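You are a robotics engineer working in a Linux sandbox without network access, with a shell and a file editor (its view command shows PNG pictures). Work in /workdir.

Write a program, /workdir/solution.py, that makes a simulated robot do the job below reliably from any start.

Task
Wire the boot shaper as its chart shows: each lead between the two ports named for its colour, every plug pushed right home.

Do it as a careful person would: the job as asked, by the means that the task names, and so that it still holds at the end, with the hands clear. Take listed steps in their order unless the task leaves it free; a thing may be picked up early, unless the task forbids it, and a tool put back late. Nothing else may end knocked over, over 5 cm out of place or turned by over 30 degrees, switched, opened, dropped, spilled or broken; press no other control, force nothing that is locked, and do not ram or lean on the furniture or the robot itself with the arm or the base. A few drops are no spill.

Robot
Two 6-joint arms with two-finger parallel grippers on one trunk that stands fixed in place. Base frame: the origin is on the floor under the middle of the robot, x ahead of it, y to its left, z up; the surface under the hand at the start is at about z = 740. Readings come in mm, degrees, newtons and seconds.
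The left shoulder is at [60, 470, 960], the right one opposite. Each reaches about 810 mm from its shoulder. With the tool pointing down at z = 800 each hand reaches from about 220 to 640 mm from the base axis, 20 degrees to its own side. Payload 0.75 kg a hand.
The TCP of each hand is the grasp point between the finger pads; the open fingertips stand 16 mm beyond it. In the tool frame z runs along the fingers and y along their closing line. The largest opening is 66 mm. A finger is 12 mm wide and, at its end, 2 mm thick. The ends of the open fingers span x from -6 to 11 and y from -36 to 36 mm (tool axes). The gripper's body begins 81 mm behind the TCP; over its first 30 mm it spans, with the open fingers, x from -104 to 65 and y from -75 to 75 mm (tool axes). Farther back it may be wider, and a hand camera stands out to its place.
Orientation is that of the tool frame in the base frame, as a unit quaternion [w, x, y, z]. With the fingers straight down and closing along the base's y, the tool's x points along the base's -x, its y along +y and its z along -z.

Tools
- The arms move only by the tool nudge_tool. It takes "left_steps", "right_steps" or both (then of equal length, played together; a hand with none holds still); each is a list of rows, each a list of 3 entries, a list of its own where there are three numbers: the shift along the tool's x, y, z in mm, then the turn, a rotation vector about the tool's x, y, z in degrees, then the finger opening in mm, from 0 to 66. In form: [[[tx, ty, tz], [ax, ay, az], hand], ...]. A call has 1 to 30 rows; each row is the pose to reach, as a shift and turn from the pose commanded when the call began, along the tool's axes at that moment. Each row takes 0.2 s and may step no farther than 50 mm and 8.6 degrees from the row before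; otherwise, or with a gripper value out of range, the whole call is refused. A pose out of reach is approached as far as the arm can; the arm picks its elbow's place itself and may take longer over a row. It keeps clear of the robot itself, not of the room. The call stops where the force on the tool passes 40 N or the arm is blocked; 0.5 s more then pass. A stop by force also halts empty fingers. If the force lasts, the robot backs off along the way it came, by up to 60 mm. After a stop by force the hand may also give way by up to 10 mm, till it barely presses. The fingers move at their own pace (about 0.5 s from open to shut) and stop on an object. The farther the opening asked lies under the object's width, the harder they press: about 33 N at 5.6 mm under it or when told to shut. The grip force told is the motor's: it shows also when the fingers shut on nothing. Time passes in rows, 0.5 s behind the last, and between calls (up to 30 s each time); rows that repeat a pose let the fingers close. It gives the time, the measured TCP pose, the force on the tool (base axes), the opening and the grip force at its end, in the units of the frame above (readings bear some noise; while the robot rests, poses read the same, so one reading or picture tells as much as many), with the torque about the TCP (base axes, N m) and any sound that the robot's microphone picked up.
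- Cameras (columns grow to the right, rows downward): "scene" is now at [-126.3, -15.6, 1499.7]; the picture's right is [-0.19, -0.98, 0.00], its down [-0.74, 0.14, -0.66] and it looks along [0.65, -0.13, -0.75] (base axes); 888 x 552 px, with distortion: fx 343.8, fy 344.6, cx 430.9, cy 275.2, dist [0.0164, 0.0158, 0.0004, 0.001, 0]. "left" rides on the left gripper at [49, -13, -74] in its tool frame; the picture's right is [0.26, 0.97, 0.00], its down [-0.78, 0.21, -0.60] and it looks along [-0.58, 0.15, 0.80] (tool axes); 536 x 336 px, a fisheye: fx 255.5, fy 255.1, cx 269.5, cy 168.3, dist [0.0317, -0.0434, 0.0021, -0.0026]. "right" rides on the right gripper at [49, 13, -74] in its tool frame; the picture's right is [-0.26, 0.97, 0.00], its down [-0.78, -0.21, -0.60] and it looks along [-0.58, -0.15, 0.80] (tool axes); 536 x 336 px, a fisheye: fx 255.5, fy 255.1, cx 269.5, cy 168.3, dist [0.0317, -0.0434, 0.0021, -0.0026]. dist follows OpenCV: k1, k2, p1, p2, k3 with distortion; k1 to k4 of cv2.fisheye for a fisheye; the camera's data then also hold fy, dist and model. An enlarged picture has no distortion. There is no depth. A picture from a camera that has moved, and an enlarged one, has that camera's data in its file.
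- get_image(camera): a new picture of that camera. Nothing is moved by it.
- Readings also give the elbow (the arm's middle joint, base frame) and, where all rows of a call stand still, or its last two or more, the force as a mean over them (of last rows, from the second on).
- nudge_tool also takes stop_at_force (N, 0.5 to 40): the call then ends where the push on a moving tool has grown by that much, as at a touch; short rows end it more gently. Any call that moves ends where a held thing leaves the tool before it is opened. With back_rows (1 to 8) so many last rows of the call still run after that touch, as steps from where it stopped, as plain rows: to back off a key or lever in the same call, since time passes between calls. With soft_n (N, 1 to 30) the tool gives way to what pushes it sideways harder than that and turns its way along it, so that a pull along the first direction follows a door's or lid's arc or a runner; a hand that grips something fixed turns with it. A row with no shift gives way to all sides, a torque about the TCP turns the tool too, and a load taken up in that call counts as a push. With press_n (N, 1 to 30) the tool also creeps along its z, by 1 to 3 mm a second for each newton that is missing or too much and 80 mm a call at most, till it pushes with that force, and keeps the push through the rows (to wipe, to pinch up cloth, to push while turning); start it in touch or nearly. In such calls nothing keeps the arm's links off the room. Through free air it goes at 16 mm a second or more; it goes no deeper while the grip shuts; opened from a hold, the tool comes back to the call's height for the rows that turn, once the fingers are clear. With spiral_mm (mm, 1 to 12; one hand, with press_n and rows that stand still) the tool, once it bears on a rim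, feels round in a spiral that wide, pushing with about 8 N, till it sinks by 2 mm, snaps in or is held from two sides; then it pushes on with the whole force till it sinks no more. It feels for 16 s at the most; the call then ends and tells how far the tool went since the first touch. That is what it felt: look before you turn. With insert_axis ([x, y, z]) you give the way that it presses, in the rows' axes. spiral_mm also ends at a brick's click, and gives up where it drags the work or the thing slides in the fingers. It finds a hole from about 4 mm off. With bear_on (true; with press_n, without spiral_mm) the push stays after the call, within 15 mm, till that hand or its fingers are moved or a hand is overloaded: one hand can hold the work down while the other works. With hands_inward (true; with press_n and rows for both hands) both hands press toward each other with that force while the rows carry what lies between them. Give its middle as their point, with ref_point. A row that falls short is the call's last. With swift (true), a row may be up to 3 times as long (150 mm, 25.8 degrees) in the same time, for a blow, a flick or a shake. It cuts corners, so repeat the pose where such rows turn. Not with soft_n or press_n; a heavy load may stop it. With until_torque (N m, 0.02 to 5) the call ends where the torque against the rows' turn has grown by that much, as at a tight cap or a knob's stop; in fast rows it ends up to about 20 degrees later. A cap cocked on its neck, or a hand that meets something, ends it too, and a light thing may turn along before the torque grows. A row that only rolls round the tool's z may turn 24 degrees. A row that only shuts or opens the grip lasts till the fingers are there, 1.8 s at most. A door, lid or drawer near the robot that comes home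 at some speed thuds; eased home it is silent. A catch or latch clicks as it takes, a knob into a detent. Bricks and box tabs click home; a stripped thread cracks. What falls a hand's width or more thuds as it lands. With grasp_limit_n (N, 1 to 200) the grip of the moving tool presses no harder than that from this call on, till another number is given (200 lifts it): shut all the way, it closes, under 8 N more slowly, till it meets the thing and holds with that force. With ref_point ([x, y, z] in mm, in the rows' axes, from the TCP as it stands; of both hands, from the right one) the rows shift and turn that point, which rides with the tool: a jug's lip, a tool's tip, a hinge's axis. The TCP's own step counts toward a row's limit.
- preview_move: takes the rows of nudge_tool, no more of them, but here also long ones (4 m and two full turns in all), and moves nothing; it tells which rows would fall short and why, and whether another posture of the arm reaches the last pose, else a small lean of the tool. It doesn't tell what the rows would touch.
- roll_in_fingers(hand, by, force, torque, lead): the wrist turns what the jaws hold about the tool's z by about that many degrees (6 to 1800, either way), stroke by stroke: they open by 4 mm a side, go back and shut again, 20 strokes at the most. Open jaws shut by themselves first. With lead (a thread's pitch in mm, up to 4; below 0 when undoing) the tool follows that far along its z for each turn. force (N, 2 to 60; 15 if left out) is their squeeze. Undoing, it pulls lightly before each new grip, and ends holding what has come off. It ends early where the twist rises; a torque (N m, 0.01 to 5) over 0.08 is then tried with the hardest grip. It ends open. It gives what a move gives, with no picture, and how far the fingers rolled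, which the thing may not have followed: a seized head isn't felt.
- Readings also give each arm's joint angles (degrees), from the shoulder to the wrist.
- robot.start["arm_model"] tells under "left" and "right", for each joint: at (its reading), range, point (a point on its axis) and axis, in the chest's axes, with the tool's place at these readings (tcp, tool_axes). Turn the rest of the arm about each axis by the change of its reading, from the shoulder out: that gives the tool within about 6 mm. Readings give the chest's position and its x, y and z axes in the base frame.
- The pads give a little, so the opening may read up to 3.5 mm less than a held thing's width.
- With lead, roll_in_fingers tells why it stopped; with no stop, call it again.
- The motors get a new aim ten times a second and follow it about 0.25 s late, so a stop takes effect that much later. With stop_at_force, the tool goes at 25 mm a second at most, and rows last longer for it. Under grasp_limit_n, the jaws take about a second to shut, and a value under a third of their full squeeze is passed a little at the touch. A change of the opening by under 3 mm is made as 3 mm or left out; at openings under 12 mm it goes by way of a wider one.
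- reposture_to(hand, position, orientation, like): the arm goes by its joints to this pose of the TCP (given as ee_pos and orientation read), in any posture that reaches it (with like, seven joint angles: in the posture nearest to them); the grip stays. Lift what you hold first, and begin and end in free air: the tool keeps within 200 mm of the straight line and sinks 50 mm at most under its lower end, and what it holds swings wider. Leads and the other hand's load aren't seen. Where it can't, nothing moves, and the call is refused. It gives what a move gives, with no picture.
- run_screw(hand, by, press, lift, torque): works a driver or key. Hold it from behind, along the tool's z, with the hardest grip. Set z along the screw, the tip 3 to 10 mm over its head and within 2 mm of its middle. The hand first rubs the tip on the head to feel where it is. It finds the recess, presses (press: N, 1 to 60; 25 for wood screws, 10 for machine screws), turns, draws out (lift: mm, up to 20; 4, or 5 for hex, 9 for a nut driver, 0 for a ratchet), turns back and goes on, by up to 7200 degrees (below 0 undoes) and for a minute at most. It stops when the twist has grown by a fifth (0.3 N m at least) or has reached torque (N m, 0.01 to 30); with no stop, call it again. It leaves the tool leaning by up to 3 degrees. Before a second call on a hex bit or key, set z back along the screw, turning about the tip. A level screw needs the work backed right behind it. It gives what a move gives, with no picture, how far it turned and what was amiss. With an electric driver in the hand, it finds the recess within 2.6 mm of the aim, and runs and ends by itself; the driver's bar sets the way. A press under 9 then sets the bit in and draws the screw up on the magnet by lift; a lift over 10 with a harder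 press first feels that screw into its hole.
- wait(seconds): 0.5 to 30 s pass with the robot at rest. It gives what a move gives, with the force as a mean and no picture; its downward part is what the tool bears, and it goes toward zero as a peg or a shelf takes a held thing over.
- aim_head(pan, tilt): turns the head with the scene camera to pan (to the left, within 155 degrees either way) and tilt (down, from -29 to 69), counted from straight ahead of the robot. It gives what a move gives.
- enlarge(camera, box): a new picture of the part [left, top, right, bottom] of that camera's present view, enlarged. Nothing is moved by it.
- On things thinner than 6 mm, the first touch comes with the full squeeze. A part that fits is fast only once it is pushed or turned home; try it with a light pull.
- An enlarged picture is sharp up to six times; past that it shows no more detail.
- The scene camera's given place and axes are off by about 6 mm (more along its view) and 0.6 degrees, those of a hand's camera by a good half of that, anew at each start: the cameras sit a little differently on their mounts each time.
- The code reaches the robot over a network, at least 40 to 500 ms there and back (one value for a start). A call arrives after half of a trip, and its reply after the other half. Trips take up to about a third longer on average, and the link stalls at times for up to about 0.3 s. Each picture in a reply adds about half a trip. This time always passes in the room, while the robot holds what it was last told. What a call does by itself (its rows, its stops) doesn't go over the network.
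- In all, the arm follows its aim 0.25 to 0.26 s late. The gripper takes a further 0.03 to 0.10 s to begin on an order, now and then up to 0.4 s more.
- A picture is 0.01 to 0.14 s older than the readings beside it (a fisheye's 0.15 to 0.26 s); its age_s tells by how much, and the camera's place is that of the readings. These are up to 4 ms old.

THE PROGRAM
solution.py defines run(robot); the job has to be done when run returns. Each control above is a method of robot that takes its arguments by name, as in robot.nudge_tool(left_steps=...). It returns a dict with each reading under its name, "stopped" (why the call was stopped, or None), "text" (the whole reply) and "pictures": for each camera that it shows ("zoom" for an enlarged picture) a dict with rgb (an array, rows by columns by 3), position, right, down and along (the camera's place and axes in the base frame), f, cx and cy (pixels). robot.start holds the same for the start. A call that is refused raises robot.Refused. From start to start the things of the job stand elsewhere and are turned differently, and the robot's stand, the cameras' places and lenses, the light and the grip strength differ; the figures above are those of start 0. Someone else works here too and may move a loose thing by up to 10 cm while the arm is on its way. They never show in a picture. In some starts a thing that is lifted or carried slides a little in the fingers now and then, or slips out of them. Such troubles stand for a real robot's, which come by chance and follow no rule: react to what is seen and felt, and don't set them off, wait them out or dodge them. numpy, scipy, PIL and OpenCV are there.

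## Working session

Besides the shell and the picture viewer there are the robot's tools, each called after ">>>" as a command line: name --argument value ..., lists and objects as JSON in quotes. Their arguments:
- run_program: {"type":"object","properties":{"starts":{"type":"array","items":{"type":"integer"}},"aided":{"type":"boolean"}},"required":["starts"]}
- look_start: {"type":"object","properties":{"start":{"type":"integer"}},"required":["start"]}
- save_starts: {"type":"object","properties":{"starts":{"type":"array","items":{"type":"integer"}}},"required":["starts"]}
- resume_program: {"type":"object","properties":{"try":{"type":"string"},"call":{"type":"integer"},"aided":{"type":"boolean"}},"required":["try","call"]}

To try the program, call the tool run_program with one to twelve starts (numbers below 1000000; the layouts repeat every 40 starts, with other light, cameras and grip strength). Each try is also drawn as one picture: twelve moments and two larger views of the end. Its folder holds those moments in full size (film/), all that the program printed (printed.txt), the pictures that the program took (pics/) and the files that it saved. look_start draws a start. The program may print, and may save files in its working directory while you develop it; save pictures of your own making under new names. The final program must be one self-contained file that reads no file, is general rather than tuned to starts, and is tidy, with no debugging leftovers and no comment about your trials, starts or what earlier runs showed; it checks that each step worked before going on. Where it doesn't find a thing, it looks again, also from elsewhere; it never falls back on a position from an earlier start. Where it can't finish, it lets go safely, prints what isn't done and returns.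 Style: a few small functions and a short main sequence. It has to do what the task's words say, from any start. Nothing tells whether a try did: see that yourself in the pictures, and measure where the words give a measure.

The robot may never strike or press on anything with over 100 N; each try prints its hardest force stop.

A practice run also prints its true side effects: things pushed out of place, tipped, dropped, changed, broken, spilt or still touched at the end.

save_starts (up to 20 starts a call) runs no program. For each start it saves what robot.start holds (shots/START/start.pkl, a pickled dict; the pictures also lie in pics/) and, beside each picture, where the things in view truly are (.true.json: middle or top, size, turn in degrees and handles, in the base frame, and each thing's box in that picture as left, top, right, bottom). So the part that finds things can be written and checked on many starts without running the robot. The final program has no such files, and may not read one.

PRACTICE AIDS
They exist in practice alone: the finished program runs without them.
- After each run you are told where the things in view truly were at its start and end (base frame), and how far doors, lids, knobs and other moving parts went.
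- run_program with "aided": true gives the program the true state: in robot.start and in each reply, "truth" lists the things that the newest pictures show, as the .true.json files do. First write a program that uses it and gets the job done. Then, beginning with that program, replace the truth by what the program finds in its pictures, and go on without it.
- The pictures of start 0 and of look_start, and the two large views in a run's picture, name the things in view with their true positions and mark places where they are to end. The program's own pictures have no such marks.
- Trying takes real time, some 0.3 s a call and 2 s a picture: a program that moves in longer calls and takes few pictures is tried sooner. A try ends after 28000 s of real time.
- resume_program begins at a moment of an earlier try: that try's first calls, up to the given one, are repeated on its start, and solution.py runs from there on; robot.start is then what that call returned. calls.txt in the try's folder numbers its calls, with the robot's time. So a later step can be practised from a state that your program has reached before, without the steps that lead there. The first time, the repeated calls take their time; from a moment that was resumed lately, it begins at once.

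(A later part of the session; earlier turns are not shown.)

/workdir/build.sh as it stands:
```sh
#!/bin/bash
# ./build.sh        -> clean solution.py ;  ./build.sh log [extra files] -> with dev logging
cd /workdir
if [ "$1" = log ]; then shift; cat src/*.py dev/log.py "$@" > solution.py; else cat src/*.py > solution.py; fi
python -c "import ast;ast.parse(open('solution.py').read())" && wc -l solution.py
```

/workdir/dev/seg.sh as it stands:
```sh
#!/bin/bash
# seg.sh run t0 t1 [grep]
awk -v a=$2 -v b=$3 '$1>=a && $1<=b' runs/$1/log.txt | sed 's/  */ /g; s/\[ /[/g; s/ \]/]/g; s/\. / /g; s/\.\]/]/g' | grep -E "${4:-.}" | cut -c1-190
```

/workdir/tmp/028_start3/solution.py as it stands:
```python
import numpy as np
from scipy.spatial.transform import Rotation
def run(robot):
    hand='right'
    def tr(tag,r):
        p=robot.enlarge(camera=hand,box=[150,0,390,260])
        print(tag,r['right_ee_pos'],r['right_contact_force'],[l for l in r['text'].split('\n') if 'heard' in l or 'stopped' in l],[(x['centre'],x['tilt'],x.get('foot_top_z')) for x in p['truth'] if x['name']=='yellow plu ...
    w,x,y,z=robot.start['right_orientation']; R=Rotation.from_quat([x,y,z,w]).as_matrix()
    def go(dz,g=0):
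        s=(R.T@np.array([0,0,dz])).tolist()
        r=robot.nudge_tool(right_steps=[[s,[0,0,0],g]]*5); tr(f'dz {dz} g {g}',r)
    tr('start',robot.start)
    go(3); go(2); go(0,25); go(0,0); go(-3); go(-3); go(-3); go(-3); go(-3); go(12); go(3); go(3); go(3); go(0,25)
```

```bash
cd /workdir && cat src/70* src/90*
```

```text
# ---------------------------------------------------------------- handling a plug

SWAYS = ((0, 0), (0, 0), (7, 0), (-7, 0), (0, 7), (0, -7))
FORCES = (21, 25, 29, 32, 32)
GIVE = 0.15  # mm to a newton that the arm bends without its readings showing it
SHOULDER_GRIP = (-26.5, 0, 0)
LOOSE = 4  # N: a squeeze that lets a plug swivel between the fingers


def find_plug(arm, colour, guess):
    """The lying plug as the hand's camera shows it round about guess, or None. It may stand on its pin's tip."""
    view = arm.look()
    ray = unit(guess.p - view.pose.p)
    ways = ((8, 0, 0), (0, 0, 0), (-8, 0, 0), (-2, 45, 0), (-8, 0, 20), (-14, 0, 42))
    guesses = [pose @ Pose(R=turn((roll, pitch, 0)))
               for depth, roll, pitch in ways for pose in swung(guess.shifted(depth * ray))]
    pose, rating = sight(view, colour, guesses, arm.fingers(), (3, 2, 4, 7, 6, 4))
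    return level(pose) if rating @ WEIGHTS > 2.2 and angle(level(pose).R[:, 0], guess.R[:, 0]) < 30 else None


def find_cable(cell, arm, colour, guess):
    """The piece of cable nearest to guess that the hand's camera shows, or None."""
    view, grid = arm.look(), plane(guess.p[:2] - 70, guess.p[:2] + 70, guess.p[2])
    pieces = [Pose(piece.p, axes(piece.R[:, 0] * np.sign(piece.R[:, 0] @ guess.R[:, 0]), UP))
              for piece in cable_poses(grid[cell.trace(view, grid, arm.fingers())[colour] > 0])]
    return cheapest((distance(piece.p, guess.p) + angle(piece.R[:, 0], guess.R[:, 0]) / 2, piece) for piece in pieces
                    if angle(piece.R[:, 0], guess.R[:, 0]) < 35)[1]


def locate(cell, arm, move, guess):
    """The move's target as the hand's camera shows it."""
    colour = move.grasp.colour
    seen = find_cable(cell, arm, colour, guess) if move.by_cable else find_plug(arm, colour, guess)
    if seen is None or distance(seen.p, move.target.p) > 50:
        cell.misses.append((colour, move.target))
        raise Trouble("it is not where it was seen")
    return seen


def pick(cell, arm, move):
    """Closes in on the move's target under the hand's camera and takes it. Returns how far off it lay."""
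    arm.opening = move.grasp.opening
    cell.travel(arm, move.target @ move.grasp.tool @ Pose((0, 0, -BACK)))
    seen = locate(cell, arm, move, move.target)
    grasp = adjusted(cell, arm.hand, move.target, move.grasp, seen)
    arm.opening = grasp.opening
    arm.glide((seen @ grasp.tool @ Pose((0, 0, -25))).shifted(10 * UP), step=15)
    seen = locate(cell, arm, move, seen)
    cell.shifts.append(cell.shift + seen.p - move.target.p)
    arm.glide((seen @ grasp.tool).shifted(10 * UP), step=10, free=False)
    arm.touch_down(seen @ grasp.tool)
    arm.grip(0)
    if arm.gap > 1.38 * WIDTH[grasp.colour] or arm.gap < 2 and grasp.rear in (BODY, NECK) and not move.by_cable:
        raise Trouble(f"the fingers closed to {arm.gap} mm")
    return (seen.p - move.target.p) * (1, 1, 0)


def lift(arm):
    arm.glide((arm.pose @ Pose((0, 0, -20))).shifted(25 * UP))


def set_down(cell, arm, spot):
    """Carries what the hand holds to this tool pose and presses it on the bench, held so loosely that it lies flat."""
    rise = spot.R[:, 2] / spot.R[2, 2]
    cell.travel(arm, spot.shifted(18 * rise + 27 * UP), load=np.array([0, 0, 45]))
    arm.glide(spot.shifted(18 * rise))
    arm.grip(0, LOOSE)
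    arm.touch_down(spot, rise)


def let_go(arm, colour):
    """Opens the fingers and draws them off along their length."""
    arm.grip(min(max(arm.gap + 4, WIDTH[colour] + 13), 66))
    arm.glide(arm.pose @ Pose((0, 0, -55)), step=12, free=False)


def find_port(view, port, guess):
    """The port's disc in the hand's picture, told from its neighbours by the pattern of all ports; None if in doubt."""
    names, place, matches = sorted(PORTS, key=lambda name: name != port), Pose((*PORTS[port], DECK)), []
    for y in range(-56, 57, 28):
        rig, contrasts = match_rig(view, guess.shifted((0, y, 0)) @ place.inv, (15, 12, 10, 2, 2, 3), names)
        disc = rig @ place
        matches.append(((distance(disc.p, guess.p) / 45) ** 2 - np.tanh(2 * contrasts).sum(), disc, contrasts[0]))
    cost, disc, contrast = cheapest(matches)
    rival = cheapest(match for match in matches if distance(match[1].p, disc.p) > 35)[0]
    return disc if contrast > 0.3 and rival > cost + 0.8 else None


def follow_disc(view, guess, spread, hiding, afield):
    """The disc's pose and the share of its rim that is seen. Where that is small it may be sought farther afield."""
    spread, ray = (spread, spread, spread, 2.5, 2.5, 0.1), unit(guess.p - view.pose.p)
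    fits = [fit(view, DISC, guess, spread, hiding)]
    if afield and fits[0][1] < 0.9:
        radius = int(12 * view.f[0] / np.linalg.norm(guess.p - view.pose.p))
        starts = seek(view, DISC, [guess.shifted(depth * ray) for depth in range(-30, 31, 6)], hiding, radius)
        fits += [fit(view, DISC, start, spread, hiding) for start in starts[:3]]
    pose, shares = max(fits, key=lambda found: found[1][0] - np.linalg.norm(found[0].p - guess.p) / 200)
    return pose, shares[0]


class Insertion:
    """A plug in the fingers and the port that it goes into, both as the hand's camera last showed them."""

    def __init__(self, cell, arm, colour, port):
        self.cell, self.arm, self.colour, self.port, self.pin = cell, arm, colour, port, PIN[colour]
        self.held, self.disc = Grasp(colour).tool.inv, cell.expect(arm, port)
        self.standing = self.azimuth = self.proud = self.error = None
        self.done = False

    def tool(self, gap):
        """The tool's pose that holds the plug upright over its hole, this far from home."""
        return upright(self.disc, self.azimuth, gap) @ self.held.inv

    def offset(self, x):
        """Where this point of the plug's axis is, from the middle of the disc."""
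        return self.disc.inv(self.arm.pose(self.held((x, 0, 0))))

    def gap(self):
        return self.offset(HALF_BODY)[2]

    def check_grip(self):
        if self.arm.gap < 4.3:
            raise Trouble("the plug slipped out of the fingers")

    def see_hold(self):
        """Finds how the plug lies in the fingers, and tells whether it can go into the port like that."""
        self.check_grip()
        arm = self.arm
        guesses = [arm.pose @ self.held @ Pose((-d, 0, d), about(1, pitch))
                   for d in (-6, 0, 6, 12) for pitch in range(-24, 25, 12)]
        pose, rating = sight(arm.look(), self.colour, guesses, arm.fingers(), (3, 1.5, 3, 3, 6, 2))
        self.held = arm.pose.inv @ pose
        along, _, above = self.held.inv(PAD)
        square = rating @ WEIGHTS > 2.2 and arm.gap < WIDTH[self.colour] + 0.8
        return square and 33 < angle(self.held.R[:, 0], UP) < 72 and along < 8 and -10 < above < 7.5

    def look(self, spread=1.2, box=(150, 0, 390, 260), afield=False):
        """Follows the disc and the plug, which has stayed either in the fingers or in the hole, in a new picture."""
        arm, shape, free = self.arm, plug_shape(self.colour), self.gap() > self.pin
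        view, side, plug = arm.look(box), spread if arm.opening else 0.7, arm.pose @ self.held
        hiding = arm.fingers() + [plug(part) for part, _ in shape]
        self.disc, share = follow_disc(view, self.disc, spread + 2, hiding, afield)
        fits = [fit(view, shape, guess, (spread, side, spread, 1, 2 * spread, 1.5 * side), arm.fingers(),
                    keep=lambda points: self.disc.inv(guess(points))[:, 2] > 1)
                for guess in [plug] + ([] if free else [self.disc @ self.standing])]
        plug, shares = max(fits, key=lambda found: found[1] @ WEIGHTS)
        self.held, self.standing = arm.pose.inv @ plug, self.disc.inv @ plug
        crossing = np.linalg.pinv(np.column_stack([plug.R[:, 0], view.pose.p - self.disc.p])) @ (view.pose.p - plug.p)
        self.proud = max(self.gap(), crossing[0] - HALF_BODY)
        if shares[0] < 0.4 or share < 0.5 and free:
            raise Trouble("the plug or the port is not to be seen")
        return view

    def crossed(self, view):
        """Whether the picture shows another lead's cable on the disc."""
        probes = self.disc(rings(5, 8, 11))
        return any(colour_count(view, probes, colour) > 10 for colour in SPANNED if colour != self.colour)

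    def wound(self, view):
        """Whether the picture shows the lead's own cable across the root of the pin."""
        plug = self.arm.pose @ self.held
        body = hull(view, plug(plug_shape(self.colour)[0][0]))[1]
        probes = plug([(x, y, 0) for x in range(16, 27) for y in range(-4, 5, 2)])
        clear = [outside(body, uv, 3) for uv in view.project(probes)]
        return self.colour in SPANNED and sum(clear) > 9 and colour_count(view, probes[clear], self.colour) > 9

    def approach(self):
        """Carries the plug to just over its port."""
        arm, cell = self.arm, self.cell
        self.azimuth = stance(cell, arm.hand, self.port, self.held)[1]
        if self.azimuth is None:
            raise Trouble("the hand cannot get at the port")
        outward = np.sign(PORTS[self.port][1]) or np.sign(SHOULDERS[arm.hand][1])
        lookout = upright(self.disc, self.azimuth) @ Grasp(self.colour, 44).tool @ Pose((22, 0, -110))
        for side in (35, -25, 70):
            cell.travel(arm, lookout @ Pose((0, side * outward, 0)), load=self.held((HALF_BODY + self.pin, 0, 0)))
            self.check_grip()
            if disc := find_port(arm.look(None), self.port, self.disc):
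                break
        else:
            raise Trouble(f"{self.port} cannot be told from its neighbours")
        self.disc, self.error = disc, disc.p - cell.port(self.port).p
        wound = self.wound(self.look(2.5, (110, 0, 430, 260), afield=True))
        arm.glide(self.tool(self.pin + 14).shifted(-10 * heading(self.azimuth)))
        view = self.look(1.5, afield=True)
        if wound and self.wound(view):
            raise Trouble("the cable has wound round the pin")
        if self.crossed(view):
            self.sweep()

    def align(self, ahead):
        """Brings the pin's tip just over the hole, or this far beyond it."""
        shift = ahead * heading(self.azimuth)
        for _ in range(4):
            self.arm.glide(self.tool(self.pin + 3).shifted(shift), step=5)
            self.check_grip()
            self.look()
            if np.linalg.norm((self.offset(HALF_BODY + self.pin) - shift @ self.disc.R)[:2]) < 1.3:
                break
        return shift

    def enter(self):
        """Puts the pin into the hole, trying a little nearer and farther where it lands on the rim."""
        for ahead in (0, 0, 1.2, -1.2, 2.2, -2.2):
            shift = self.align(ahead)
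            tool = self.tool(self.pin - 8).shifted(shift)
            self.arm.glide(tool, step=2, free=False)
            for force in (6, 14):
                self.arm.push(tool, -force * UP)
                self.look(2)
                if self.gap() < self.pin - 5 or self.arm.snapped:
                    return True
                if self.gap() > self.pin - 2:
                    break
        return False

    def sliding(self, since):
        """Whether the fingers have slid along the plug since they held it so, or would meet the deck too soon."""
        tips = self.disc.inv(self.tool(0)(np.vstack([part for part, _ in finger_shape(self.arm.gap)])))
        return tips[:, 2].min() < 1 or (self.held.inv(PAD) - since.inv(PAD))[0] > 7

    def home(self):
        """A plug that pinches a cable may snap, too, but stands proud. A black one is hard to tell from its disc."""
        return self.arm.snapped and self.proud < (2.7 if self.colour == "black" else 1.5)

    def press(self, entry, force, sway=(0, 0)):
        """Pushes the plug down its hole from where the tool entered it."""
        arm, down = self.arm, -self.disc.R[:, 2]
        depth = (arm.pose.p - entry.p) @ down + max(self.gap() - self.pin / 3, 0) + GIVE * force
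        arm.push(entry.shifted(depth * down), np.r_[sway, 0] + force * down)
        if arm.snapped:
            arm.relax()
            self.standing = Pose(HALF_BODY * UP, self.standing.R)
        self.look(2)

    def seat(self):
        """Sways the plug under a light push until it slides, then pushes harder and harder until it is home."""
        entry, held = self.arm.pose, self.held
        for sway in SWAYS:
            self.press(entry, 15, sway)
            if self.sliding(held) or self.gap() < 0.3 * self.pin + 1:
                entry = self.arm.pose if any(sway) else entry
                break
        for force in FORCES:
            if self.home() or self.sliding(held) or self.gap() > self.pin:
                break
            self.press(entry, force)
        self.arm.relax()

    def take_neck(self):
        """Leaves the plug standing in its hole and takes it by the neck, so that the fingers bear on its shoulders."""
        arm, R = self.arm, self.tool(0).R
        arm.grip(WIDTH[self.colour] + 12)
        for _ in range(4):
            arm.glide(Pose((self.disc @ self.standing)(SHOULDER_GRIP) - R @ PAD, R), step=5)
            self.held = arm.pose.inv @ self.disc @ self.standing
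            self.look(2.5)
            if np.abs(self.held.inv(PAD) - SHOULDER_GRIP).max() < 1.8:
                break
        arm.grip(0)
        self.look(2.5)

    def draw_out(self):
        """Pulls the plug straight up, harder and harder, and tells whether it came out of its hole."""
        for force in (12, *FORCES):
            if self.gap() < 0.6 * self.pin:
                self.arm.push(self.arm.pose, force * UP, ease=False)
                self.arm.relax()
                if self.gap() < self.pin + 8:
                    self.look(2.5)
        if self.gap() < 0.6 * self.pin:
            return False
        self.arm.glide(self.tool(self.pin + 8), step=5, free=False)
        self.arm.snapped = False
        self.look(2)
        return True

    def sweep(self):
        """Circles the pin's tip outward over the disc, to push off a cable that lies there."""
        self.align(0)
        spiral = [self.tool(self.pin).shifted(min(4 + a / 25, 24) * heading(a)) for a in range(0, 900, 30)]
        self.arm.follow([self.arm.solve(pose) for pose in spiral + [self.tool(self.pin + 12)]], free=False)
        self.look(2.5)

    def drive_home(self):
        """Enters the plug and seats it. If it jams it is taken by the neck; if it stops just short, tried anew."""
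        for again in (False, True, True, True):
            if self.gap() < self.pin - 2 and (self.gap() > 4 or not self.draw_out()):
                self.take_neck()
            else:
                if again:
                    self.sweep()
                if not self.enter():
                    continue
            self.seat()
            if self.home():
                self.done = True
                return
        if not self.arm.snapped:
            self.draw_out()
        raise Trouble(f"the plug did not go right home in {self.port}")

    def unplug(self):
        """Takes the plug where it was left and draws it out. If it won't come it is pushed home again."""
        arm, self.held = self.arm, Grasp(self.colour, rear=0).tool.inv
        arm.opening, arm.snapped = WIDTH[self.colour] + 16, True
        self.cell.travel(arm, self.tool(0) @ Pose((0, 0, -BACK)))
        arm.glide(self.tool(0), step=8, free=False)
        arm.grip(0)
        self.check_grip()
        self.look(2.5)
        self.done = False
        if not self.draw_out():
            self.drive_home()
            raise Trouble(f"the plug will not come out of {self.port}")

    def run(self):
        """A plug that has snapped in, or that will not come out again, is left in its port."""
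        self.arm.snapped = False
        self.approach()
        try:
            self.drive_home()
        finally:
            if not self.arm.snapped:
                self.arm.glide(self.tool(self.pin + 20), step=5, free=False)
            if self.arm.snapped or self.gap() < 0.6 * self.pin:
                self.cell.filled[self.port] = self
                let_go(self.arm, self.colour)


# ---------------------------------------------------------------- the job

MOST_MOVES, MOST_SETBACKS = 60, 6


def next_lead(cell):
    """The lead to work on: one side after the other, what lies on top first, the switch's lead last; trouble waits."""

    def rank(colour):
        side = [other for other in CHART if other == colour or SPANNED.get(colour) in CHART[other]]
        above = [other for other in SPANNED if cell.open_ports(other)]
        covers = [(other, lead) for other, lead in product(above, side)
                  if other != lead and lies_over(cell.cables[other], cell.cables[lead])]
        return (cell.tries[colour] // 7 + 2 * (colour not in SPANNED),
                sum(len(cell.open_ports(lead)) for lead in side), len(cell.open_ports(colour)),
                sum(other not in side for other, _ in covers), sum(lead == colour for _, lead in covers))

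    return min((colour for colour in CHART if cell.due_ports(colour)), key=rank)


def pins(cell, upper, lower):
    """Whether a loose lead lies over another, or has been drawn off it only as far as a plug's neck."""
    cable = cell.bench(BENCH)[cell.cables[upper] > 0]
    necks = [plug((-20, 0, 0)) for plug in cell.loose[lower] if cell.clearings[upper]]
    caught = any(distance(point, neck) < 8 for point, neck in product(cable, necks))
    return cell.anchor(upper) is None and (caught or lies_over(cell.cables[upper], cell.cables[lower]))


def in_the_way(cell, colour):
    """The lead to be moved before this one, or None: one that lies on top of it, else one that covers its port."""
    uppers, turns = (["black"], 2) if cell.anchor(colour) is None else (CHART, 4)
    for upper in uppers:
        if upper != colour and cell.clearings[upper] < turns and pins(cell, upper, colour):
            return upper
    covers = [cell.covered.get(port) for port in cell.due_ports(colour)]
    return covers[0] if covers and all(covers) else None


def choose_move(cell, colour, pinned):
    """The next move for this lead, from the head's pictures or else from the hands'."""
    cell.confirm(colour)
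    plan = Plan(cell, colour, pinned)
    if not cell.loose[colour] and (cell.tries[colour] % 3 != 1 or not plan.tug()):
        cell.search(colour)
    if move := plan.plug_move() or plan.tug():
        return move
    cell.setbacks[colour] += 2
    raise Trouble(f"no way to take the {colour} lead")


def carry_out(cell, arm, move):
    colour = move.grasp.colour
    spot = (move.spot or move.target @ move.grasp.tool).shifted(pick(cell, arm, move))
    if not move.port:
        lift(arm)
        set_down(cell, arm, spot)
        return let_go(arm, colour)
    for flatten in (move.spot is not None, True):
        if flatten:
            lift(arm)
            set_down(cell, arm, spot)
            arm.grip(0)
        lift(arm)
        insertion = Insertion(cell, arm, colour, move.port)
        if insertion.see_hold():
            return insertion.run()
    cell.bad_spots.append(spot.p)
    raise Trouble("the plug lies askew in the fingers")


def recover(cell, arm, move):
    """Lays down what the hand still holds in the air, and clears the hand."""
    try:
        if arm.opening == 0 and arm.gap > 2 and arm.pose.p[2] > move.target.p[2] + 30:
            set_down(cell, arm, move.spot or move.target @ move.grasp.tool)
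    finally:
        let_go(arm, move.grasp.colour)


def start_over(cell, colour):
    """Unplugs a lead whose free end cannot be got at, and lays it out in the open."""
    plug = next(plug for plug in cell.filled.values() if plug.colour == colour)
    cell.setbacks[colour] = 0
    try:
        plug.unplug()
        del cell.filled[plug.port]
        set_down(cell, plug.arm, Plan(cell, colour).retreat(plug.arm.hand, plug.port))
    finally:
        let_go(plug.arm, colour)


def advance(cell):
    """Takes one lead a step on, or moves another out of its way."""
    lead = next_lead(cell)
    colour = in_the_way(cell, lead) or lead
    free = cell.anchor(colour) is None
    cell.clearings[colour] += colour != lead
    cell.tries[colour] += 1
    if free:
        cell.setbacks[colour] = 0
    elif cell.setbacks[colour] >= MOST_SETBACKS:
        return start_over(cell, colour)
    move = choose_move(cell, colour, lead if free and colour != lead else None)
    try:
        carry_out(cell, cell.arms[move.hand], move)
    except (Trouble, cell.robot.Refused):
        cell.setbacks[colour] += 1
        recover(cell, cell.arms[move.hand], move)
        raise
    finally:
        cell.taken.append(move.target @ move.grasp.tool)


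def attempt(step, cell):
    """Runs a step and tells whether it worked."""
    try:
        step(cell)
    except (Trouble, cell.robot.Refused) as trouble:
        print(f"A step failed: {trouble}")
        return False
    return True


def run(robot):
    cell = Cell(robot)
    if any(attempt(Cell.prepare, cell) for _ in range(2)):
        for _ in range(MOST_MOVES):
            if attempt(Cell.survey, cell):
                if len(cell.filled) == len(PORTS):
                    break
                attempt(advance, cell)
    attempt(Cell.clear, cell)
    for colour, ports in CHART.items():
        for port in ports:
            if port not in cell.filled or not cell.filled[port].done:
                print(f"Not done: the {colour} lead is not home in {port}.")
```

```bash
cd /workdir && cat dev/unplug.py && cat dev/log.py && ./build.sh log dev/unplug.py
```

```text
MOST_MOVES=4
_once=set(); _run_i=Insertion.run; _next=next_lead
def _r(I):
    _run_i(I)
    if I.colour not in _once: _once.add(I.colour); I.cell.setbacks[I.colour]=6
Insertion.run=_r
def next_lead(cell): return next((c for c in CHART if cell.setbacks[c]>=6),None) or _next(cell)


# ================= dev logging (monkeypatches; not part of the final program)
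import pickle, time as _time, traceback
np.set_printoptions(precision=1,suppress=True,linewidth=250)
_L=open('log.txt','w',buffering=1); _S={'n':0,'t':0,'truth':None,'fits':[],'col':'red','real':_time.time()}
def log(*a): print(f"{_S['t']:6.1f}",*a,file=_L)
def _f(p):
    if p is None: return 'None'
    return f"({p.p[0]:.0f},{p.p[1]:.0f},{p.p[2]:.0f} y{np.degrees(np.arctan2(p.R[1,0],p.R[0,0])):.0f} p{np.degrees(np.arcsin(p.R[2,0])):.0f})"
def _tr(col):
    return ' '.join(f"{np.array(x['centre']).astype(int).tolist()}t{x.get('tilt')}" for x in (_S['truth'] or []) if x['name']==col+' plug')
class _Spy:
    def __init__(s,r): s._r=r
    def __getattr__(s,k):
        v=getattr(s._r,k)
        if k in('start','Refused') or not callable(v): return v
        def call(**kw):
            r=v(**kw); _S['t']=r.get('t',_S['t'])
            if r.get('pictures') and 'truth' in r: _S['truth']=r['truth']
            ex=[l for l in r['text'].split('\n') if not l.startswith(('t:','left_','right_','chest','head','left joints','right joints','stops so far'))]
            if ex and (k not in('enlarge','get_image') or 'heard' in r['text']): log('     !',' | '.join(ex).replace('; the commanded pose now lies on the row\'s line, as far along as the tool got','').replace('the force on the tool','F').replace('; the commanded pose is now the measured one','').replace('(the readings are from after the stop)','').replace('F changed by as much as was asked','touch')[:260])
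            return r
        return call
def _save(view,tag,items,marks=()):
    _S['n']+=1; name=f"v{_S['n']:03d}_{_S['col']}_{tag}"
    im=(255*(view.rgb[...,::-1].clip(0,255)/255)**.7).astype(np.uint8).copy()
    for shape,pose,hid,col in items:
        for q in view.project(pose(outline(view,shape,pose,hid)[0]))[::2]: cv2.circle(im,(int(q[0]*16),int(q[1]*16)),14,col,-1,cv2.LINE_AA,4)
    for p,col in marks:
        q=view.project(p)
        if np.abs(q).max()<5000: cv2.drawMarker(im,(int(q[0]),int(q[1])),col,cv2.MARKER_CROSS,7)
    cv2.imwrite(name+'.jpg',im)
    d=dict(view.__dict__); d['pose']=(view.pose.p,view.pose.R); d['rgb']=cv2.imencode('.png',view.rgb.clip(0,255).astype(np.uint8))[1]
    pickle.dump((d,[(g.p,g.R,sp,h,r.p,r.R,sh) for _,g,sp,h,r,sh in _S['fits']],_S.pop('extra',None)),open(name+'.vw','wb'))
    _S['fits'].clear()
    return name[:4]
_fit=fit
def fit(view,shape,guess,spread,hiding=(),**k):
    r=_fit(view,shape,guess,spread,hiding,**k); _S['view']=view; _S['fits'].append((shape,guess,spread,hiding,r[0],r[1])); return r
def _wrap(owner,name,after=None,before=None,always=False):
    f=owner[name] if isinstance(owner,dict) else getattr(owner,name)
    def g(*a,**k):
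        if before: before(*a,**k)
        try: r=f(*a,**k)
        except Exception:
            if always: after(None,*a,**k)
            raise
        if after: after(r,*a,**k)
        return r
    if isinstance(owner,dict): owner[name]=g
    else: setattr(owner,name,g)
_G=globals(); _clear=lambda *a,**k:_S['fits'].clear()
_wrap(Arm,'look',lambda r,*a,**k:_S.__setitem__('view',r))
def _a_sight(r,view,colour,guesses,hiding=(),spread=None):
    p,s=r; _S['rating']=s
    if spread:
        guess=guesses[10] if len(guesses)>20 else guesses[7]; _S['extra']=(guess.p,guess.R,hiding)
        _S['vn']=_save(view,'sight' if len(guesses)>20 else 'held',[(plug_shape(colour),p,hiding,(255,255,0) if s@WEIGHTS>2.2 else (0,0,255))])
        if len(guesses)>20: log('   sight',_S['vn'],_f(p),'d',p.p-guess.p,np.round(s*100).astype(int))
    else: _S.setdefault('conf',[]).append(f"{_f(p)}{s@WEIGHTS:.1f}/{s[0]:.2f}")
_wrap(_G,'sight',_a_sight,_clear)
def _a_cable(r,cell,arm,colour,guess):
    _S['extra']=(guess.p,guess.R,arm.fingers())
    log('   cable',_save(_S['view'],'cable',[],[(guess.p,(0,0,255))]+([(r((x,0,0)),(255,255,0)) for x in (-8,0,8)] if r else [])),_f(r),'guess',_f(guess))
_wrap(_G,'find_cable',_a_cable)
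def _heldtxt(I,sh):
    d=Grasp(I.colour).tool@I.held; return f"pad {I.held.inv(PAD)} tilt {angle(I.held.R[:,0],UP):.0f} rot {turn_vector(d.R).round().astype(int)} {np.round(sh*100).astype(int)}"
_wrap(Insertion,'see_hold',lambda r,I:log('   held',_S['vn'],r,_heldtxt(I,_S['rating']),'gap',I.arm.gap))
def _a_look(r,I,*a,**k):
    D=[f for f in _S['fits'] if f[0] is DISC]; H=[f for f in _S['fits'] if f[0] is not DISC]
    if not H: return
    sh,g,sp,h,p,s=next(f for f in D if f[4] is I.disc); g=D[0][1]; P=I.arm.pose@I.held; hf=max(H,key=lambda f:f[5]@WEIGHTS)
    if len(D)>1: log('   SEEK',[int(f[5][0]*100) for f in D])
    log('   look',_save(_S['view'],'disc',[(sh,p,h,(0,0,255)),(hf[0],hf[4],hf[3],(255,255,0))]),_heldtxt(I,hf[5]),'disc d',p.p-g.p,int(s[0]*100),'tip',I.offset(14+I.pin)[:2],'gap %.1f'%I.gap(),'pr %.1f'%(I.proud or 0),'lean',(-(p.inv@P).R[:2,0]*57.3).round().astype(int),'tz',[(int(x['centre'][2]),x.get('tilt')) for x in (_S['truth'] or []) if x['name']==I.colour+' plug' and np.hypot(*(np.array(x['centre'])-p.p)[:2])<60])
_wrap(Insertion,'look',_a_look,_clear,True)
_wrap(Arm,'push',lambda r,arm,pose,force,**k:log('    push',np.round(force).astype(int),'err',arm.pose.p-pose.p,'F',arm.reply[arm.hand+'_contact_force'],'g',arm.gap))
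_wrap(Insertion,'enter',lambda r,I:log('  ENTERED',r,'az',I.azimuth,'q',I.arm.joints.astype(int)))
_wrap(Insertion,'run',lambda r,I:log('INSERTED',I.port,I.done,'true',_tr(I.colour)))
_mr=match_rig
def match_rig(*a,**k):
    r=_mr(*a,**k); _S.setdefault('rigs',[]).append(r); return r
def _a_port(r,view,port,guess):
    cell=_S['cell']
    ms=[(rig((*PORTS[port],DECK))-cell.port(port).p,np.tanh(2*c).sum()) for rig,c in _S['rigs'][-5:]]
    if r is None: log('   DOUBT'); r=cell.port(port)
    _S['extra']=(cell.rig.p,cell.rig.R,port,set(cell.filled))
    log('   port',_save(view,'port',[],[(r((*(np.array(PORTS[n])-PORTS[port]),0)),(0,0,255) if n==port else (255,255,0)) for n in PORTS]),port,'off',r.p-cell.port(port).p,'exp',guess.p-cell.port(port).p,' '.join(f"{o[1]:.0f}:{s:.2f}" for o,s in ms))
_wrap(_G,'find_port',_a_port)
_wrap(Arm,'calibrate',lambda r,a:log('calib',a.hand,a.camera_error,np.round(max(f[5].sum() for f in _S['fits']),2),_save(_S['view'],'cal',[(finger_shape(a.gap),a.pose@Pose(a.camera_error),(),(255,255,0))])),_clear)
def _a_follow(r,a,route,*x,**k):
    g=forward(a.hand,route[-1]); e=a.pose.p-g.p
    if np.linalg.norm(e)>(6 if len(route)<8 else 14) and 'stop_at_force' not in k: log('     move',len(route),a.pose.p,'err',e,'rot',turn_vector(a.pose.R@g.R.T),'sag',a.sag,'' if k.get('free',True) else 'touch')
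_wrap(Arm,'follow',_a_follow)
_wrap(Arm,'touch_down',lambda r,a,p,*x:log('    down',a.pose.p,'err',a.pose.p-p.p,'F',a.reply[a.hand+'_contact_force'],'dt %.1f'%(_S['t']-_S['t0']),'g',a.gap),lambda *a:_S.__setitem__('t0',_S['t']))
_wrap(Arm,'grip',lambda r,a,o,sq=200:log('     grip',round(o),sq,'->',a.gap,a.reply[a.hand+'_finger_force'],a.pose.p))
def _a_lead(r,c,col):
    _S['col']=r or col
    if c.covered or r: log('   covered',c.covered,col,'WAY '+r if r else '')
_wrap(_G,'in_the_way',_a_lead)
def _a_confirm(r,c,colour,view=None):
    n=_save(view or c.view,'scene',[(plug_shape(k),p,(),(255,0,255) if k!=colour else (255,255,0)) for k in c.loose for p in c.loose[k]])
    log('SURVEY' if view is None else 'SEARCH',n,colour,' '.join(_f(p) for p in c.loose[colour]),'| true',_tr(colour))
    log('   conf',' '.join(_S.pop('conf',[])))
_wrap(Cell,'confirm',_a_confirm)
def _a_best(r,c,colour,aside):
    if r: log('PLAN',r.hand,'CABLE'*r.by_cable,_f(r.target),f"t{r.grasp.tilt}/{r.grasp.turned}{'' if r.grasp.rear==BODY else 'r%d'%r.grasp.rear} c{r.grasp.cost:.0f} ->",_f(r.spot@(Grasp(colour) if r.port else r.grasp.squared).tool.inv) if r.spot else '',r.port or '')
_wrap(_G,'choose_move',_a_best)
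_wrap(_G,'adjusted',lambda r,c,h,t,g,s:r is g or log('   adjusted c%.0f'%r.cost))
_wrap(Insertion,'draw_out',lambda r,I:log('  DRAWN',r))
_wrap(Insertion,'wound',lambda r,I,v:r and log('  WOUND'))
_wrap(Insertion,'unplug',lambda r,I:log('  UNPLUGGED',I.port),lambda I:log('UNPLUG',I.colour,I.port,I.arm.hand,I.azimuth))
_wrap(Plan,'retreat',lambda r,p,h,port:log('  RETREAT',_f(r@p.slanted.tool.inv)))
_wrap(Insertion,'sweep',None,lambda *a:log('  SWEEP'))
_wrap(Insertion,'take_neck',None,lambda *a:log('  NECK'))
_wrap(_G,'recover',None,lambda *a:log('  RECOVER',repr(__import__('sys').exc_info()[1])[:150]))
_sv=Cell.survey
def _survey(c):
    h=set(c.filled)
    try: _sv(c)
    except Exception as e: log('TROUBLE survey',repr(e)[:200]); raise
    if h-set(c.filled): log('LOST',h-set(c.filled))
Cell.survey=_survey
_adv=advance
def advance(cell):
    try:
        pickle.dump((set(cell.filled),cell.tries,cell.shift,cell.shifts,(cell.rig.p,cell.rig.R),{h:(a.sag,a.camera_error,a.opening) for h,a in cell.arms.items()}),open(f"state_{_S['t']:.1f}.pkl",'wb'))
        _adv(cell)
    except Exception as e:
        log('TROUBLE',repr(e)[:200])
        if not isinstance(e,Trouble):
            log(traceback.format_exc())
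            if not isinstance(e,cell.robot.Refused): raise
        _S['bad']=_S.get('bad',0)+(.3 if 'no way' in repr(e) else 1)
        if _S['bad']>=_S.get('cap',13): raise _Enough()
        raise Trouble('')
    if sum(cell.tries.values())>=34 and len(cell.filled)<10: raise _Enough()
class _Enough(Exception): pass
def print(*a,file=None,_p=print,**k):
    if file or not a[0].startswith('A step'): _p(*a,file=file,**k)
_run=run
_wrap(Cell,'prepare',lambda r,c:_S.__setitem__('cell',c))
def _zooms():
    c=_S['cell']; c.clear()
    for port,I in c.filled.items():
        m=c.wide.project(c.port(port)((0,0,15))); v=c.enlarge(m-(74,46),m+(74,46)); _S['col']=I.colour
        _S['extra']=(port,c.port(port).p,c.port(port).R,I.disc.p,I.disc.R,I.standing.p,I.standing.R,I.azimuth,[x for x in (_S['truth'] or []) if x['name']==I.colour+' plug'])
        _save(v,'final',[])
def run(robot):
    try: _run(_Spy(robot)); _zooms()
    except _Enough: log('CAPPED')
    except Exception: log('CRASH',traceback.format_exc()); print('CRASH',traceback.format_exc()[-600:])
    log('END real',int(_time.time()-_S['real']))
1825 solution.py
```

>>> run_program --starts '[7,46,13]' --aided true

```text
start 7: the program ran to its end; ended at 351 s after 180 calls; force stops 0; side effects: none; picture: runs/038_start7/film.png
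truly, at the start (base frame, mm): red lead middle [508.0, 384.0, 750.0]; red plug middle [562.0, 528.0, 747.0], turned -125.0 degrees; red plug middle [456.0, 252.0, 747.0], turned -117.0 degrees; green lead middle [402.0, -144.0, 744.0]; green plug middle [373.0, 1.0, 746.0], turned -166.0 degrees; green plug middle [339.0, -277.0, 746.0], turned 179.0 degrees; black lead middle [436.0, 282.0, 743.0]; black plug middle [330.0, 386.0, 746.0], turned 12.0 degrees; black plug middle [451.0, 134.0, 746.0], turned -142.0 degrees; yellow lead middle [382.0, -217.0, 743.0]; yellow plug middle [304.0, -92.0, 746.0], turned 171.0 degrees; yellow plug middle [369.0, -364.0, 746.0], turned -164.0 degrees; blue lead middle [522.0, -74.0, 743.0]; blue plug middle [511.0, 86.0, 747.0], turned -93.0 degrees; blue plug middle [525.0, -210.0, 747.0], turned -106.0 degrees
truly, at the end (base frame, mm): red lead middle [559.0, 301.0, 823.0]; red plug middle [582.0, 212.0, 789.0], turned -4.0 degrees; red plug middle [579.0, 390.0, 789.0], turned -135.0 degrees; green lead middle [545.0, 271.0, 819.0]; green plug middle [579.0, 334.0, 797.0], turned 8.0 degrees; green plug middle [445.0, 301.0, 748.0], turned 179.0 degrees; black lead middle [434.0, 279.0, 743.0]; black plug middle [330.0, 386.0, 746.0], turned 19.0 degrees; black plug middle [451.0, 132.0, 746.0], turned -140.0 degrees; yellow lead middle [380.0, -139.0, 743.0]; yellow plug middle [350.0, 23.0, 746.0], turned 128.0 degrees; yellow plug middle [375.0, -304.0, 746.0], turned 66.0 degrees; blue lead middle [522.0, -74.0, 743.0]; blue plug middle [511.0, 86.0, 747.0], turned -93.0 degrees; blue plug middle [525.0, -210.0, 747.0], turned -106.0 degrees; spares box lid flap middle [472.0, -577.0, 741.0], turned to 0.0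 degrees (shut 90.0, open 0.0)
truly, parts that move: spares box lid flap turns from 90 (shut) to 0 (open) degrees: 0 at the start, 0 to 0 on the way, 0 at the end
Not done: the blue lead is not home in RIGHT FORM HEAT.
Not done: the blue lead is not home in HEAT R.
Not done: the yellow lead is not home in RIGHT FORM PROBE.
Not done: the yellow lead is not home in PROBE R.
Not done: the green lead is not home in PROBE L.
Not done: the black lead is not home in START SWITCH OUT.
Not done: the black lead is not home in START.

start 46: the program ran to its end; ended at 268 s after 149 calls; force stops 0; side effects: none; picture: runs/038_start46/film.png
truly, at the start (base frame, mm): red lead middle [510.0, 397.0, 743.0]; red plug middle [475.0, 541.0, 747.0], turned -38.0 degrees; red plug middle [455.0, 246.0, 747.0], turned -93.0 degrees; green lead middle [499.0, -184.0, 749.0]; green plug middle [460.0, -39.0, 746.0], turned -95.0 degrees; green plug middle [461.0, -318.0, 746.0], turned -49.0 degrees; black lead middle [334.0, 339.0, 743.0]; black plug middle [295.0, 483.0, 746.0], turned -20.0 degrees; black plug middle [272.0, 204.0, 746.0], turned -169.0 degrees; yellow lead middle [383.0, -86.0, 743.0]; yellow plug middle [457.0, 40.0, 746.0], turned 163.0 degrees; yellow plug middle [391.0, -232.0, 746.0], turned -8.0 degrees; blue lead middle [474.0, -269.0, 747.0]; blue plug middle [455.0, -125.0, 747.0], turned -131.0 degrees; blue plug middle [572.0, -397.0, 747.0], turned 47.0 degrees
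truly, at the end (base frame, mm): red lead middle [550.0, 254.0, 809.0]; red plug middle [582.0, 162.0, 789.0], turned 1.0 degrees; red plug middle [477.0, 221.0, 747.0], turned 158.0 degrees; green lead middle [571.0, 185.0, 823.0]; green plug middle [482.0, 273.0, 749.0], turned 21.0 degrees; green plug middle [582.0, 106.0, 797.0], turned 172.0 degrees; black lead middle [334.0, 339.0, 743.0]; black plug middle [295.0, 483.0, 746.0], turned -20.0 degrees; black plug middle [272.0, 204.0, 746.0], turned -169.0 degrees; yellow lead middle [383.0, -85.0, 743.0]; yellow plug middle [456.0, 41.0, 746.0], turned 159.0 degrees; yellow plug middle [391.0, -232.0, 746.0], turned -9.0 degrees; blue lead middle [502.0, -122.0, 745.0]; blue plug middle [486.0, 42.0, 747.0], turned 159.0 degrees; blue plug middle [535.0, -296.0, 747.0], turned 137.0 degrees; spares box lid flap middle [472.0, -627.0, 741.0], turned to 0.0 degrees (shut 90.0, open 0.0)
truly, parts that move: spares box lid flap turns from 90 (shut) to 0 (open) degrees: 0 at the start, 0 to 0 on the way, 0 at the end
Not done: the red lead is not home in LEFT FORM HEAT.
Not done: the blue lead is not home in RIGHT FORM HEAT.
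Not done: the blue lead is not home in HEAT R.
Not done: the yellow lead is not home in RIGHT FORM PROBE.
Not done: the yellow lead is not home in PROBE R.
Not done: the green lead is not home in LEFT FORM PROBE.
Not done: the black lead is not home in START SWITCH OUT.
Not done: the black lead is not home in START.

start 13: the program ran to its end; ended at 329 s after 168 calls; force stops 1, the hardest at 40 N; side effects: none; picture: runs/038_start13/film.png
truly, at the start (base frame, mm): red lead middle [371.0, 392.0, 745.0]; red plug middle [463.0, 516.0, 747.0], turned -178.0 degrees; red plug middle [364.0, 237.0, 747.0], turned -23.0 degrees; green lead middle [391.0, -97.0, 743.0]; green plug middle [385.0, 50.0, 746.0], turned -28.0 degrees; green plug middle [308.0, -219.0, 746.0], turned 175.0 degrees; black lead middle [301.0, 400.0, 743.0]; black plug middle [253.0, 541.0, 746.0], turned -15.0 degrees; black plug middle [248.0, 261.0, 746.0], turned -167.0 degrees; yellow lead middle [258.0, -198.0, 743.0]; yellow plug middle [193.0, -67.0, 746.0], turned 1.0 degrees; yellow plug middle [231.0, -344.0, 746.0], turned -163.0 degrees; blue lead middle [358.0, -256.0, 744.0]; blue plug middle [397.0, -106.0, 747.0], turned -163.0 degrees; blue plug middle [403.0, -402.0, 747.0], turned -2.0 degrees
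truly, at the end (base frame, mm): red lead middle [293.0, 485.0, 747.0]; red plug middle [278.0, 630.0, 747.0], turned -113.0 degrees; red plug middle [347.0, 330.0, 747.0], turned 43.0 degrees; green lead middle [391.0, -98.0, 743.0]; green plug middle [385.0, 50.0, 746.0], turned -5.0 degrees; green plug middle [308.0, -219.0, 746.0], turned 140.0 degrees; black lead middle [301.0, 400.0, 743.0]; black plug middle [253.0, 541.0, 746.0], turned 75.0 degrees; black plug middle [248.0, 261.0, 746.0], turned -167.0 degrees; yellow lead middle [258.0, -198.0, 743.0]; yellow plug middle [193.0, -67.0, 746.0], turned 1.0 degrees; yellow plug middle [231.0, -344.0, 746.0], turned -163.0 degrees; blue lead middle [351.0, -278.0, 748.0]; blue plug middle [357.0, -139.0, 751.0], turned 37.0 degrees; blue plug middle [325.0, -389.0, 749.0], turned -82.0 degrees; spares box lid flap middle [372.0, -577.0, 741.0], turned to 0.0 degrees (shut 90.0, open 0.0)
truly, parts that move: spares box lid flap turns from 90 (shut) to 0 (open) degrees: 0 at the start, 0 to 0 on the way, 0 at the end; spares box left lid wing turns from 90 (shut) to 0 (open) degrees: 0 at the start, 0 to 0 on the way, 0 at the end
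Not done: the red lead is not home in LEFT FORM HEAT.
Not done: the red lead is not home in HEAT L.
Not done: the blue lead is not home in RIGHT FORM HEAT.
Not done: the blue lead is not home in HEAT R.
Not done: the yellow lead is not home in RIGHT FORM PROBE.
Not done: the yellow lead is not home in PROBE R.
Not done: the green lead is not home in LEFT FORM PROBE.
Not done: the green lead is not home in PROBE L.
Not done: the black lead is not home in START SWITCH OUT.
Not done: the black lead is not home in START.
```

```bash
cd /workdir && for s in 7 46 13; do echo == $s; grep -E "PLAN|INSERTED|UNPLUG|RETREAT|TROUBLE|DRAWN|CRASH|! " runs/038_start$s/log.txt | cut -c1-200; done
```

```text
== 7
  12.6 PLAN left  (577,540,748 y78 p0) t72/0 c0 -> (342,611,748 y112 p10) HEAT L
  85.2      ! heard: snap
  92.0 INSERTED HEAT L True true [582, 212, 789]t0 [452, 225, 750]t78
 101.5 UNPLUG red HEAT L left 0
 139.0      ! stopped in row 9 (left hand): the arm was blocked
 143.2      ! stopped in row 9 (left hand): the arm was blocked
 144.6   DRAWN False
 163.7 TROUBLE Trouble('the plug will not come out of HEAT L')
 171.7 PLAN left  (366,-18,746 y84 p0) t90/0 c0 -> (410,259,747 y37 p10) LEFT FORM PROBE
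 242.6      ! heard: snap
 249.3 INSERTED LEFT FORM PROBE True true [579, 334, 797]t1 [508, 171, 752]t69
 258.9 PLAN left  (456,216,748 y150 p-0) t90/0 c0 -> (414,269,748 y-108 p10) LEFT FORM HEAT
 335.2      ! heard: snap
 341.9 INSERTED LEFT FORM HEAT True true [582, 212, 789]t1 [579, 390, 789]t1
== 46
  13.2 PLAN left  (478,525,748 y78 p0) t55/0 c0 ->  HEAT L
  67.3      ! heard: snap
  73.5 INSERTED HEAT L True true [582, 162, 789]t0 [478, 222, 747]t90
  82.2 UNPLUG red HEAT L left 0
 112.5      ! stopped in row 9 (left hand): the arm was blocked
 116.5      ! stopped in row 9 (left hand): the arm was blocked
 120.4      ! stopped in row 9 (left hand): the arm was blocked
 121.7   DRAWN False
 140.7 TROUBLE Trouble('the plug will not come out of HEAT L')
 148.5 PLAN left  (465,-40,746 y90 p0) t72/180 c22 -> (459,282,746 y91 p0) 
 200.0 PLAN left  (528,-29,746 y-54 p0) t55/0 c43 ->  PROBE L
 254.8      ! heard: snap
 261.0 INSERTED PROBE L True true [482, 273, 749]t86 [581, 106, 797]t2
== 13
  12.7 PLAN right  (406,-400,748 y-90 p0) t72/0 c0 -> (271,-454,748 y-111 p10) HEAT R
  36.4      ! stopped in row 1 (right hand): F passed its limit at 40 N 
  82.0      ! heard: snap
  88.7 INSERTED HEAT R True true [380, -125, 747]t90 [482, -12, 789]t1
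  97.9 UNPLUG blue HEAT R right 0
 130.7      ! stopped in row 9 (right hand): the arm was blocked
 135.1      ! heard: pop | stopped in row 10 (right hand): the arm was blocked
 139.0   DRAWN True
 139.0   UNPLUGGED HEAT R
 139.0   RETREAT (314,-413,748 y-113 p0)
 169.0 PLAN left  (460,517,748 y60 p0) t72/0 c0 -> (292,637,748 y101 p10) HEAT L
 244.9      ! heard: snap
 251.6 INSERTED HEAT L True true [482, 212, 789]t1 [408, 30, 747]t90
 261.0 UNPLUG red HEAT L left 10
 297.4      ! heard: pop
 301.2   DRAWN True
 301.2   UNPLUGGED HEAT L
 301.2   RETREAT (292,631,748 y115 p0)
```

```bash
cd /workdir && dev/seg.sh runs/038_start7 101 165 | cut -c1-230; echo; dev/seg.sh runs/038_start13 261 330 | cut -c1-230
```

```text
awk: fatal: cannot open file `runs/runs/038_start7/log.txt' for reading: No such file or directory
awk: fatal: cannot open file `runs/runs/038_start13/log.txt' for reading: No such file or directory
```

```bash
cd /workdir && dev/seg.sh 038_start7 101 165 | cut -c1-230; echo; dev/seg.sh 038_start13 261 330 | cut -c1-230
```

```text
 101.5 covered {'PROBE L': 'red'} red 
 101.5 UNPLUG red HEAT L left 0
 116.0 grip 0 200 -> 13.8 32.9 [580.7 223.6 808.5]
 116.0 look v014 pad [0.2 0.8 2.4] tilt 53 rot [0 2 0] [78 0 91] disc d [0.1 0.3 -0.1] 98 tip [1.8 -0.2] gap -0.0 pr 0.2 lean [-2 1] tz [(789, 1)]
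 119.2 push [0 0 12] err [0.5 -1 0.8] F [-2.4, -1.3, -17.3] g 13.8
 120.7 look v015 pad [-0 1.1 2.5] tilt 55 rot [0 0 -1] [74 0 94] disc d [-0.2 -0.1 -0.4] 100 tip [2 -0] gap 1.4 pr 1.8 lean [-1 0] tz [(790, 1)]
 124.1 push [0 0 21] err [0.2 -0.7 1] F [-3.5, -0.6, -24.4] g 13.8
 125.6 look v016 pad [0 1.2 2.4] tilt 56 rot [0 -1 -1] [76 0 96] disc d [-0 0 0] 100 tip [2 0] gap 2.7 pr 3.2 lean [0 0] tz [(792, 2)]
 129.1 push [0 0 25] err [0 -0.7 1] F [-7.0, 1.0, -26.3] g 13.8
 130.7 look v017 pad [-0.1 1.2 2.6] tilt 56 rot [0 -1 -1] [74 100 100] disc d [-0.1 0 0.2] 100 tip [2.6 0.2] gap 4.0 pr 4.7 lean [0 -1] tz [(793, 2)]
 134.3 push [0 0 29] err [0 -0.7 0.8] F [-7.0, -0.9, -31.5] g 13.8
 136.0 look v018 pad [-0.3 0.9 2.9] tilt 57 rot [0 -2 -1] [83 75 99] disc d [-0.1 -0.3 -0.3] 100 tip [3 0.1] gap 5.3 pr 6.2 lean [0 -1] tz [(794, 3)]
 139.0 ! stopped in row 9 (left hand): the arm was blocked
 139.0 push [0 0 32] err [-0.2 0.2 0.4] F [-3.9, 2.2, 2.0] g 13.8
 140.3 look v019 pad [-0.2 0.7 2.8] tilt 57 rot [1 -2 -1] [98 88 99] disc d [-0 0 0.1] 100 tip [3 0.2] gap 5.8 pr 6.7 lean [0 -1] tz [(795, 2)]
 143.2 ! stopped in row 9 (left hand): the arm was blocked
 143.2 push [0 0 32] err [-0.1 -0.4 0.9] F [-4.0, 2.2, 0.8] g 13.8
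 144.6 look v020 pad [-0.3 1.2 2.9] tilt 57 rot [1 -2 0] [74 83 98] disc d [0.3 0.2 -0] 100 tip [2.9 0.2] gap 6.7 pr 7.6 lean [0 -1] tz [(796, 2)]
 144.6 DRAWN False
 144.6 NECK
 146.7 grip 27 200 -> 26.7 0.1 [582.6 221.9 815.7]
 149.0 look v021 pad [-23.2 0.4 -1.9] tilt 55 rot [1 0 0] [100 75 89] disc d [-0.5 -0.7 -0.4] 90 tip [1.9 -0] gap 6.4 pr 7.2 lean [-2 0] tz [(796, 0)]
 150.9 look v022 pad [-25.1 -1.1 -0.6] tilt 55 rot [0 0 0] [100 100 89] disc d [-0.1 -0.1 0.1] 100 tip [1.8 0.1] gap 6.5 pr 7.2 lean [-2 0] tz [(796, 0)]
 152.9 grip 0 200 -> 5.7 32.9 [581.5 223.9 840.1]
 152.9 look v023 pad [-25.6 1 -0.8] tilt 54 rot [1 1 0] [100 57 91] disc d [0.2 0.2 0.1] 97 tip [2.3 -0.1] gap 6.5 pr 7.2 lean [-3 1] tz [(796, 1)]
 156.9 push [0 0 -15] err [-0.9 -0.4 -3.8] F [6.6, -4.5, 0.0] g 5.4
 158.2 look v024 pad [-25.7 1.1 0.3] tilt 55 rot [1 0 0] [100 0 84] disc d [0.3 0.1 0.1] 100 tip [0.6 -0.3] gap 0.2 pr 0.2 lean [-2 1] tz [(789, 1)]
 161.5 grip 28 200 -> 27.6 0.0 [580.9 223.5 834.2]
 163.7 TROUBLE Trouble('the plug will not come out of HEAT L')

 261.0 UNPLUG red HEAT L left 10
 275.2 grip 0 200 -> 14.1 32.8 [473.9 198.9 810.7]
 275.2 look v033 pad [-0.6 0.5 3.6] tilt 48 rot [1 7 -2] [100 0 91] disc d [1.1 1.1 -0.6] 100 tip [4.7 1.2] gap 0.1 pr 0.4 lean [-7 -1] tz [(789, 1)]
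 278.2 push [0 0 12] err [0.5 -0.1 0.6] F [-4.8, 2.6, -16.3] g 14.1
 279.6 look v034 pad [-0.7 0.6 4.6] tilt 48 rot [1 7 -1] [94 0 91] disc d [0.1 0.1 -0.1] 100 tip [5.6 1.6] gap 1.1 pr 1.7 lean [-6 -1] tz [(790, 1)]
 282.8 push [0 0 21] err [0.4 -0.3 2.7] F [-4.4, -1.6, -23.7] g 14.1
 284.3 look v035 pad [-0.8 0.8 5.8] tilt 49 rot [1 6 -1] [93 67 94] disc d [0.2 0.3 0] 100 tip [6.9 2] gap 4.3 pr 5.4 lean [-6 -2] tz [(793, 1)]
 287.5 push [0 0 25] err [0.2 -0.2 3.4] F [-3.6, -3.0, -27.6] g 13.7
 289.0 look v036 pad [-0.6 0.8 5.6] tilt 50 rot [1 5 -1] [95 100 91] disc d [-0.2 0.2 0.3] 100 tip [7.1 2.1] gap 8.2 pr 9.6 lean [-6 -2] tz [(797, 1)]
 292.5 push [0 0 29] err [0.6 -0.6 3.7] F [-2.7, -6.8, -28.4] g 13.7
 293.9 look v037 pad [-0.4 0.7 4.6] tilt 55 rot [1 0 -1] [98 86 88] disc d [-0.1 -0.1 -0.1] 100 tip [4.2 1.3] gap 14.0 pr 15.2 lean [-2 -2] tz [(803, 2)]
 297.4 ! heard: pop
 297.4 push [0 0 32] err [13.2 -10.8 52.3] F [1.3, -1.6, -6.8] g 14.1
 301.2 look v038 pad [-0.1 0.6 4.1] tilt 64 rot [1 -9 -1] [95 89 92] disc d [0.8 2.3 0.7] 98 tip [-8.7 -3.2] gap 37.0 pr 37.0 lean [9 2] tz [(826, 10)]
 301.2 DRAWN True
 301.2 UNPLUGGED HEAT L
 301.2 RETREAT (292,631,748 y115 p0)
 314.7 grip 0 4 -> 14.4 5.8 [305.6 610.5 774.5]
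 319.9 down [295.9 621.7 757.3] err [-0.7 0.6 0.5] F [-1.4, 1.1, 4.6] dt 5.2 g 14.8
 321.4 grip 28 200 -> 27.4 0.1 [296.5 622.1 757.5]
 329.0 END real 872
```

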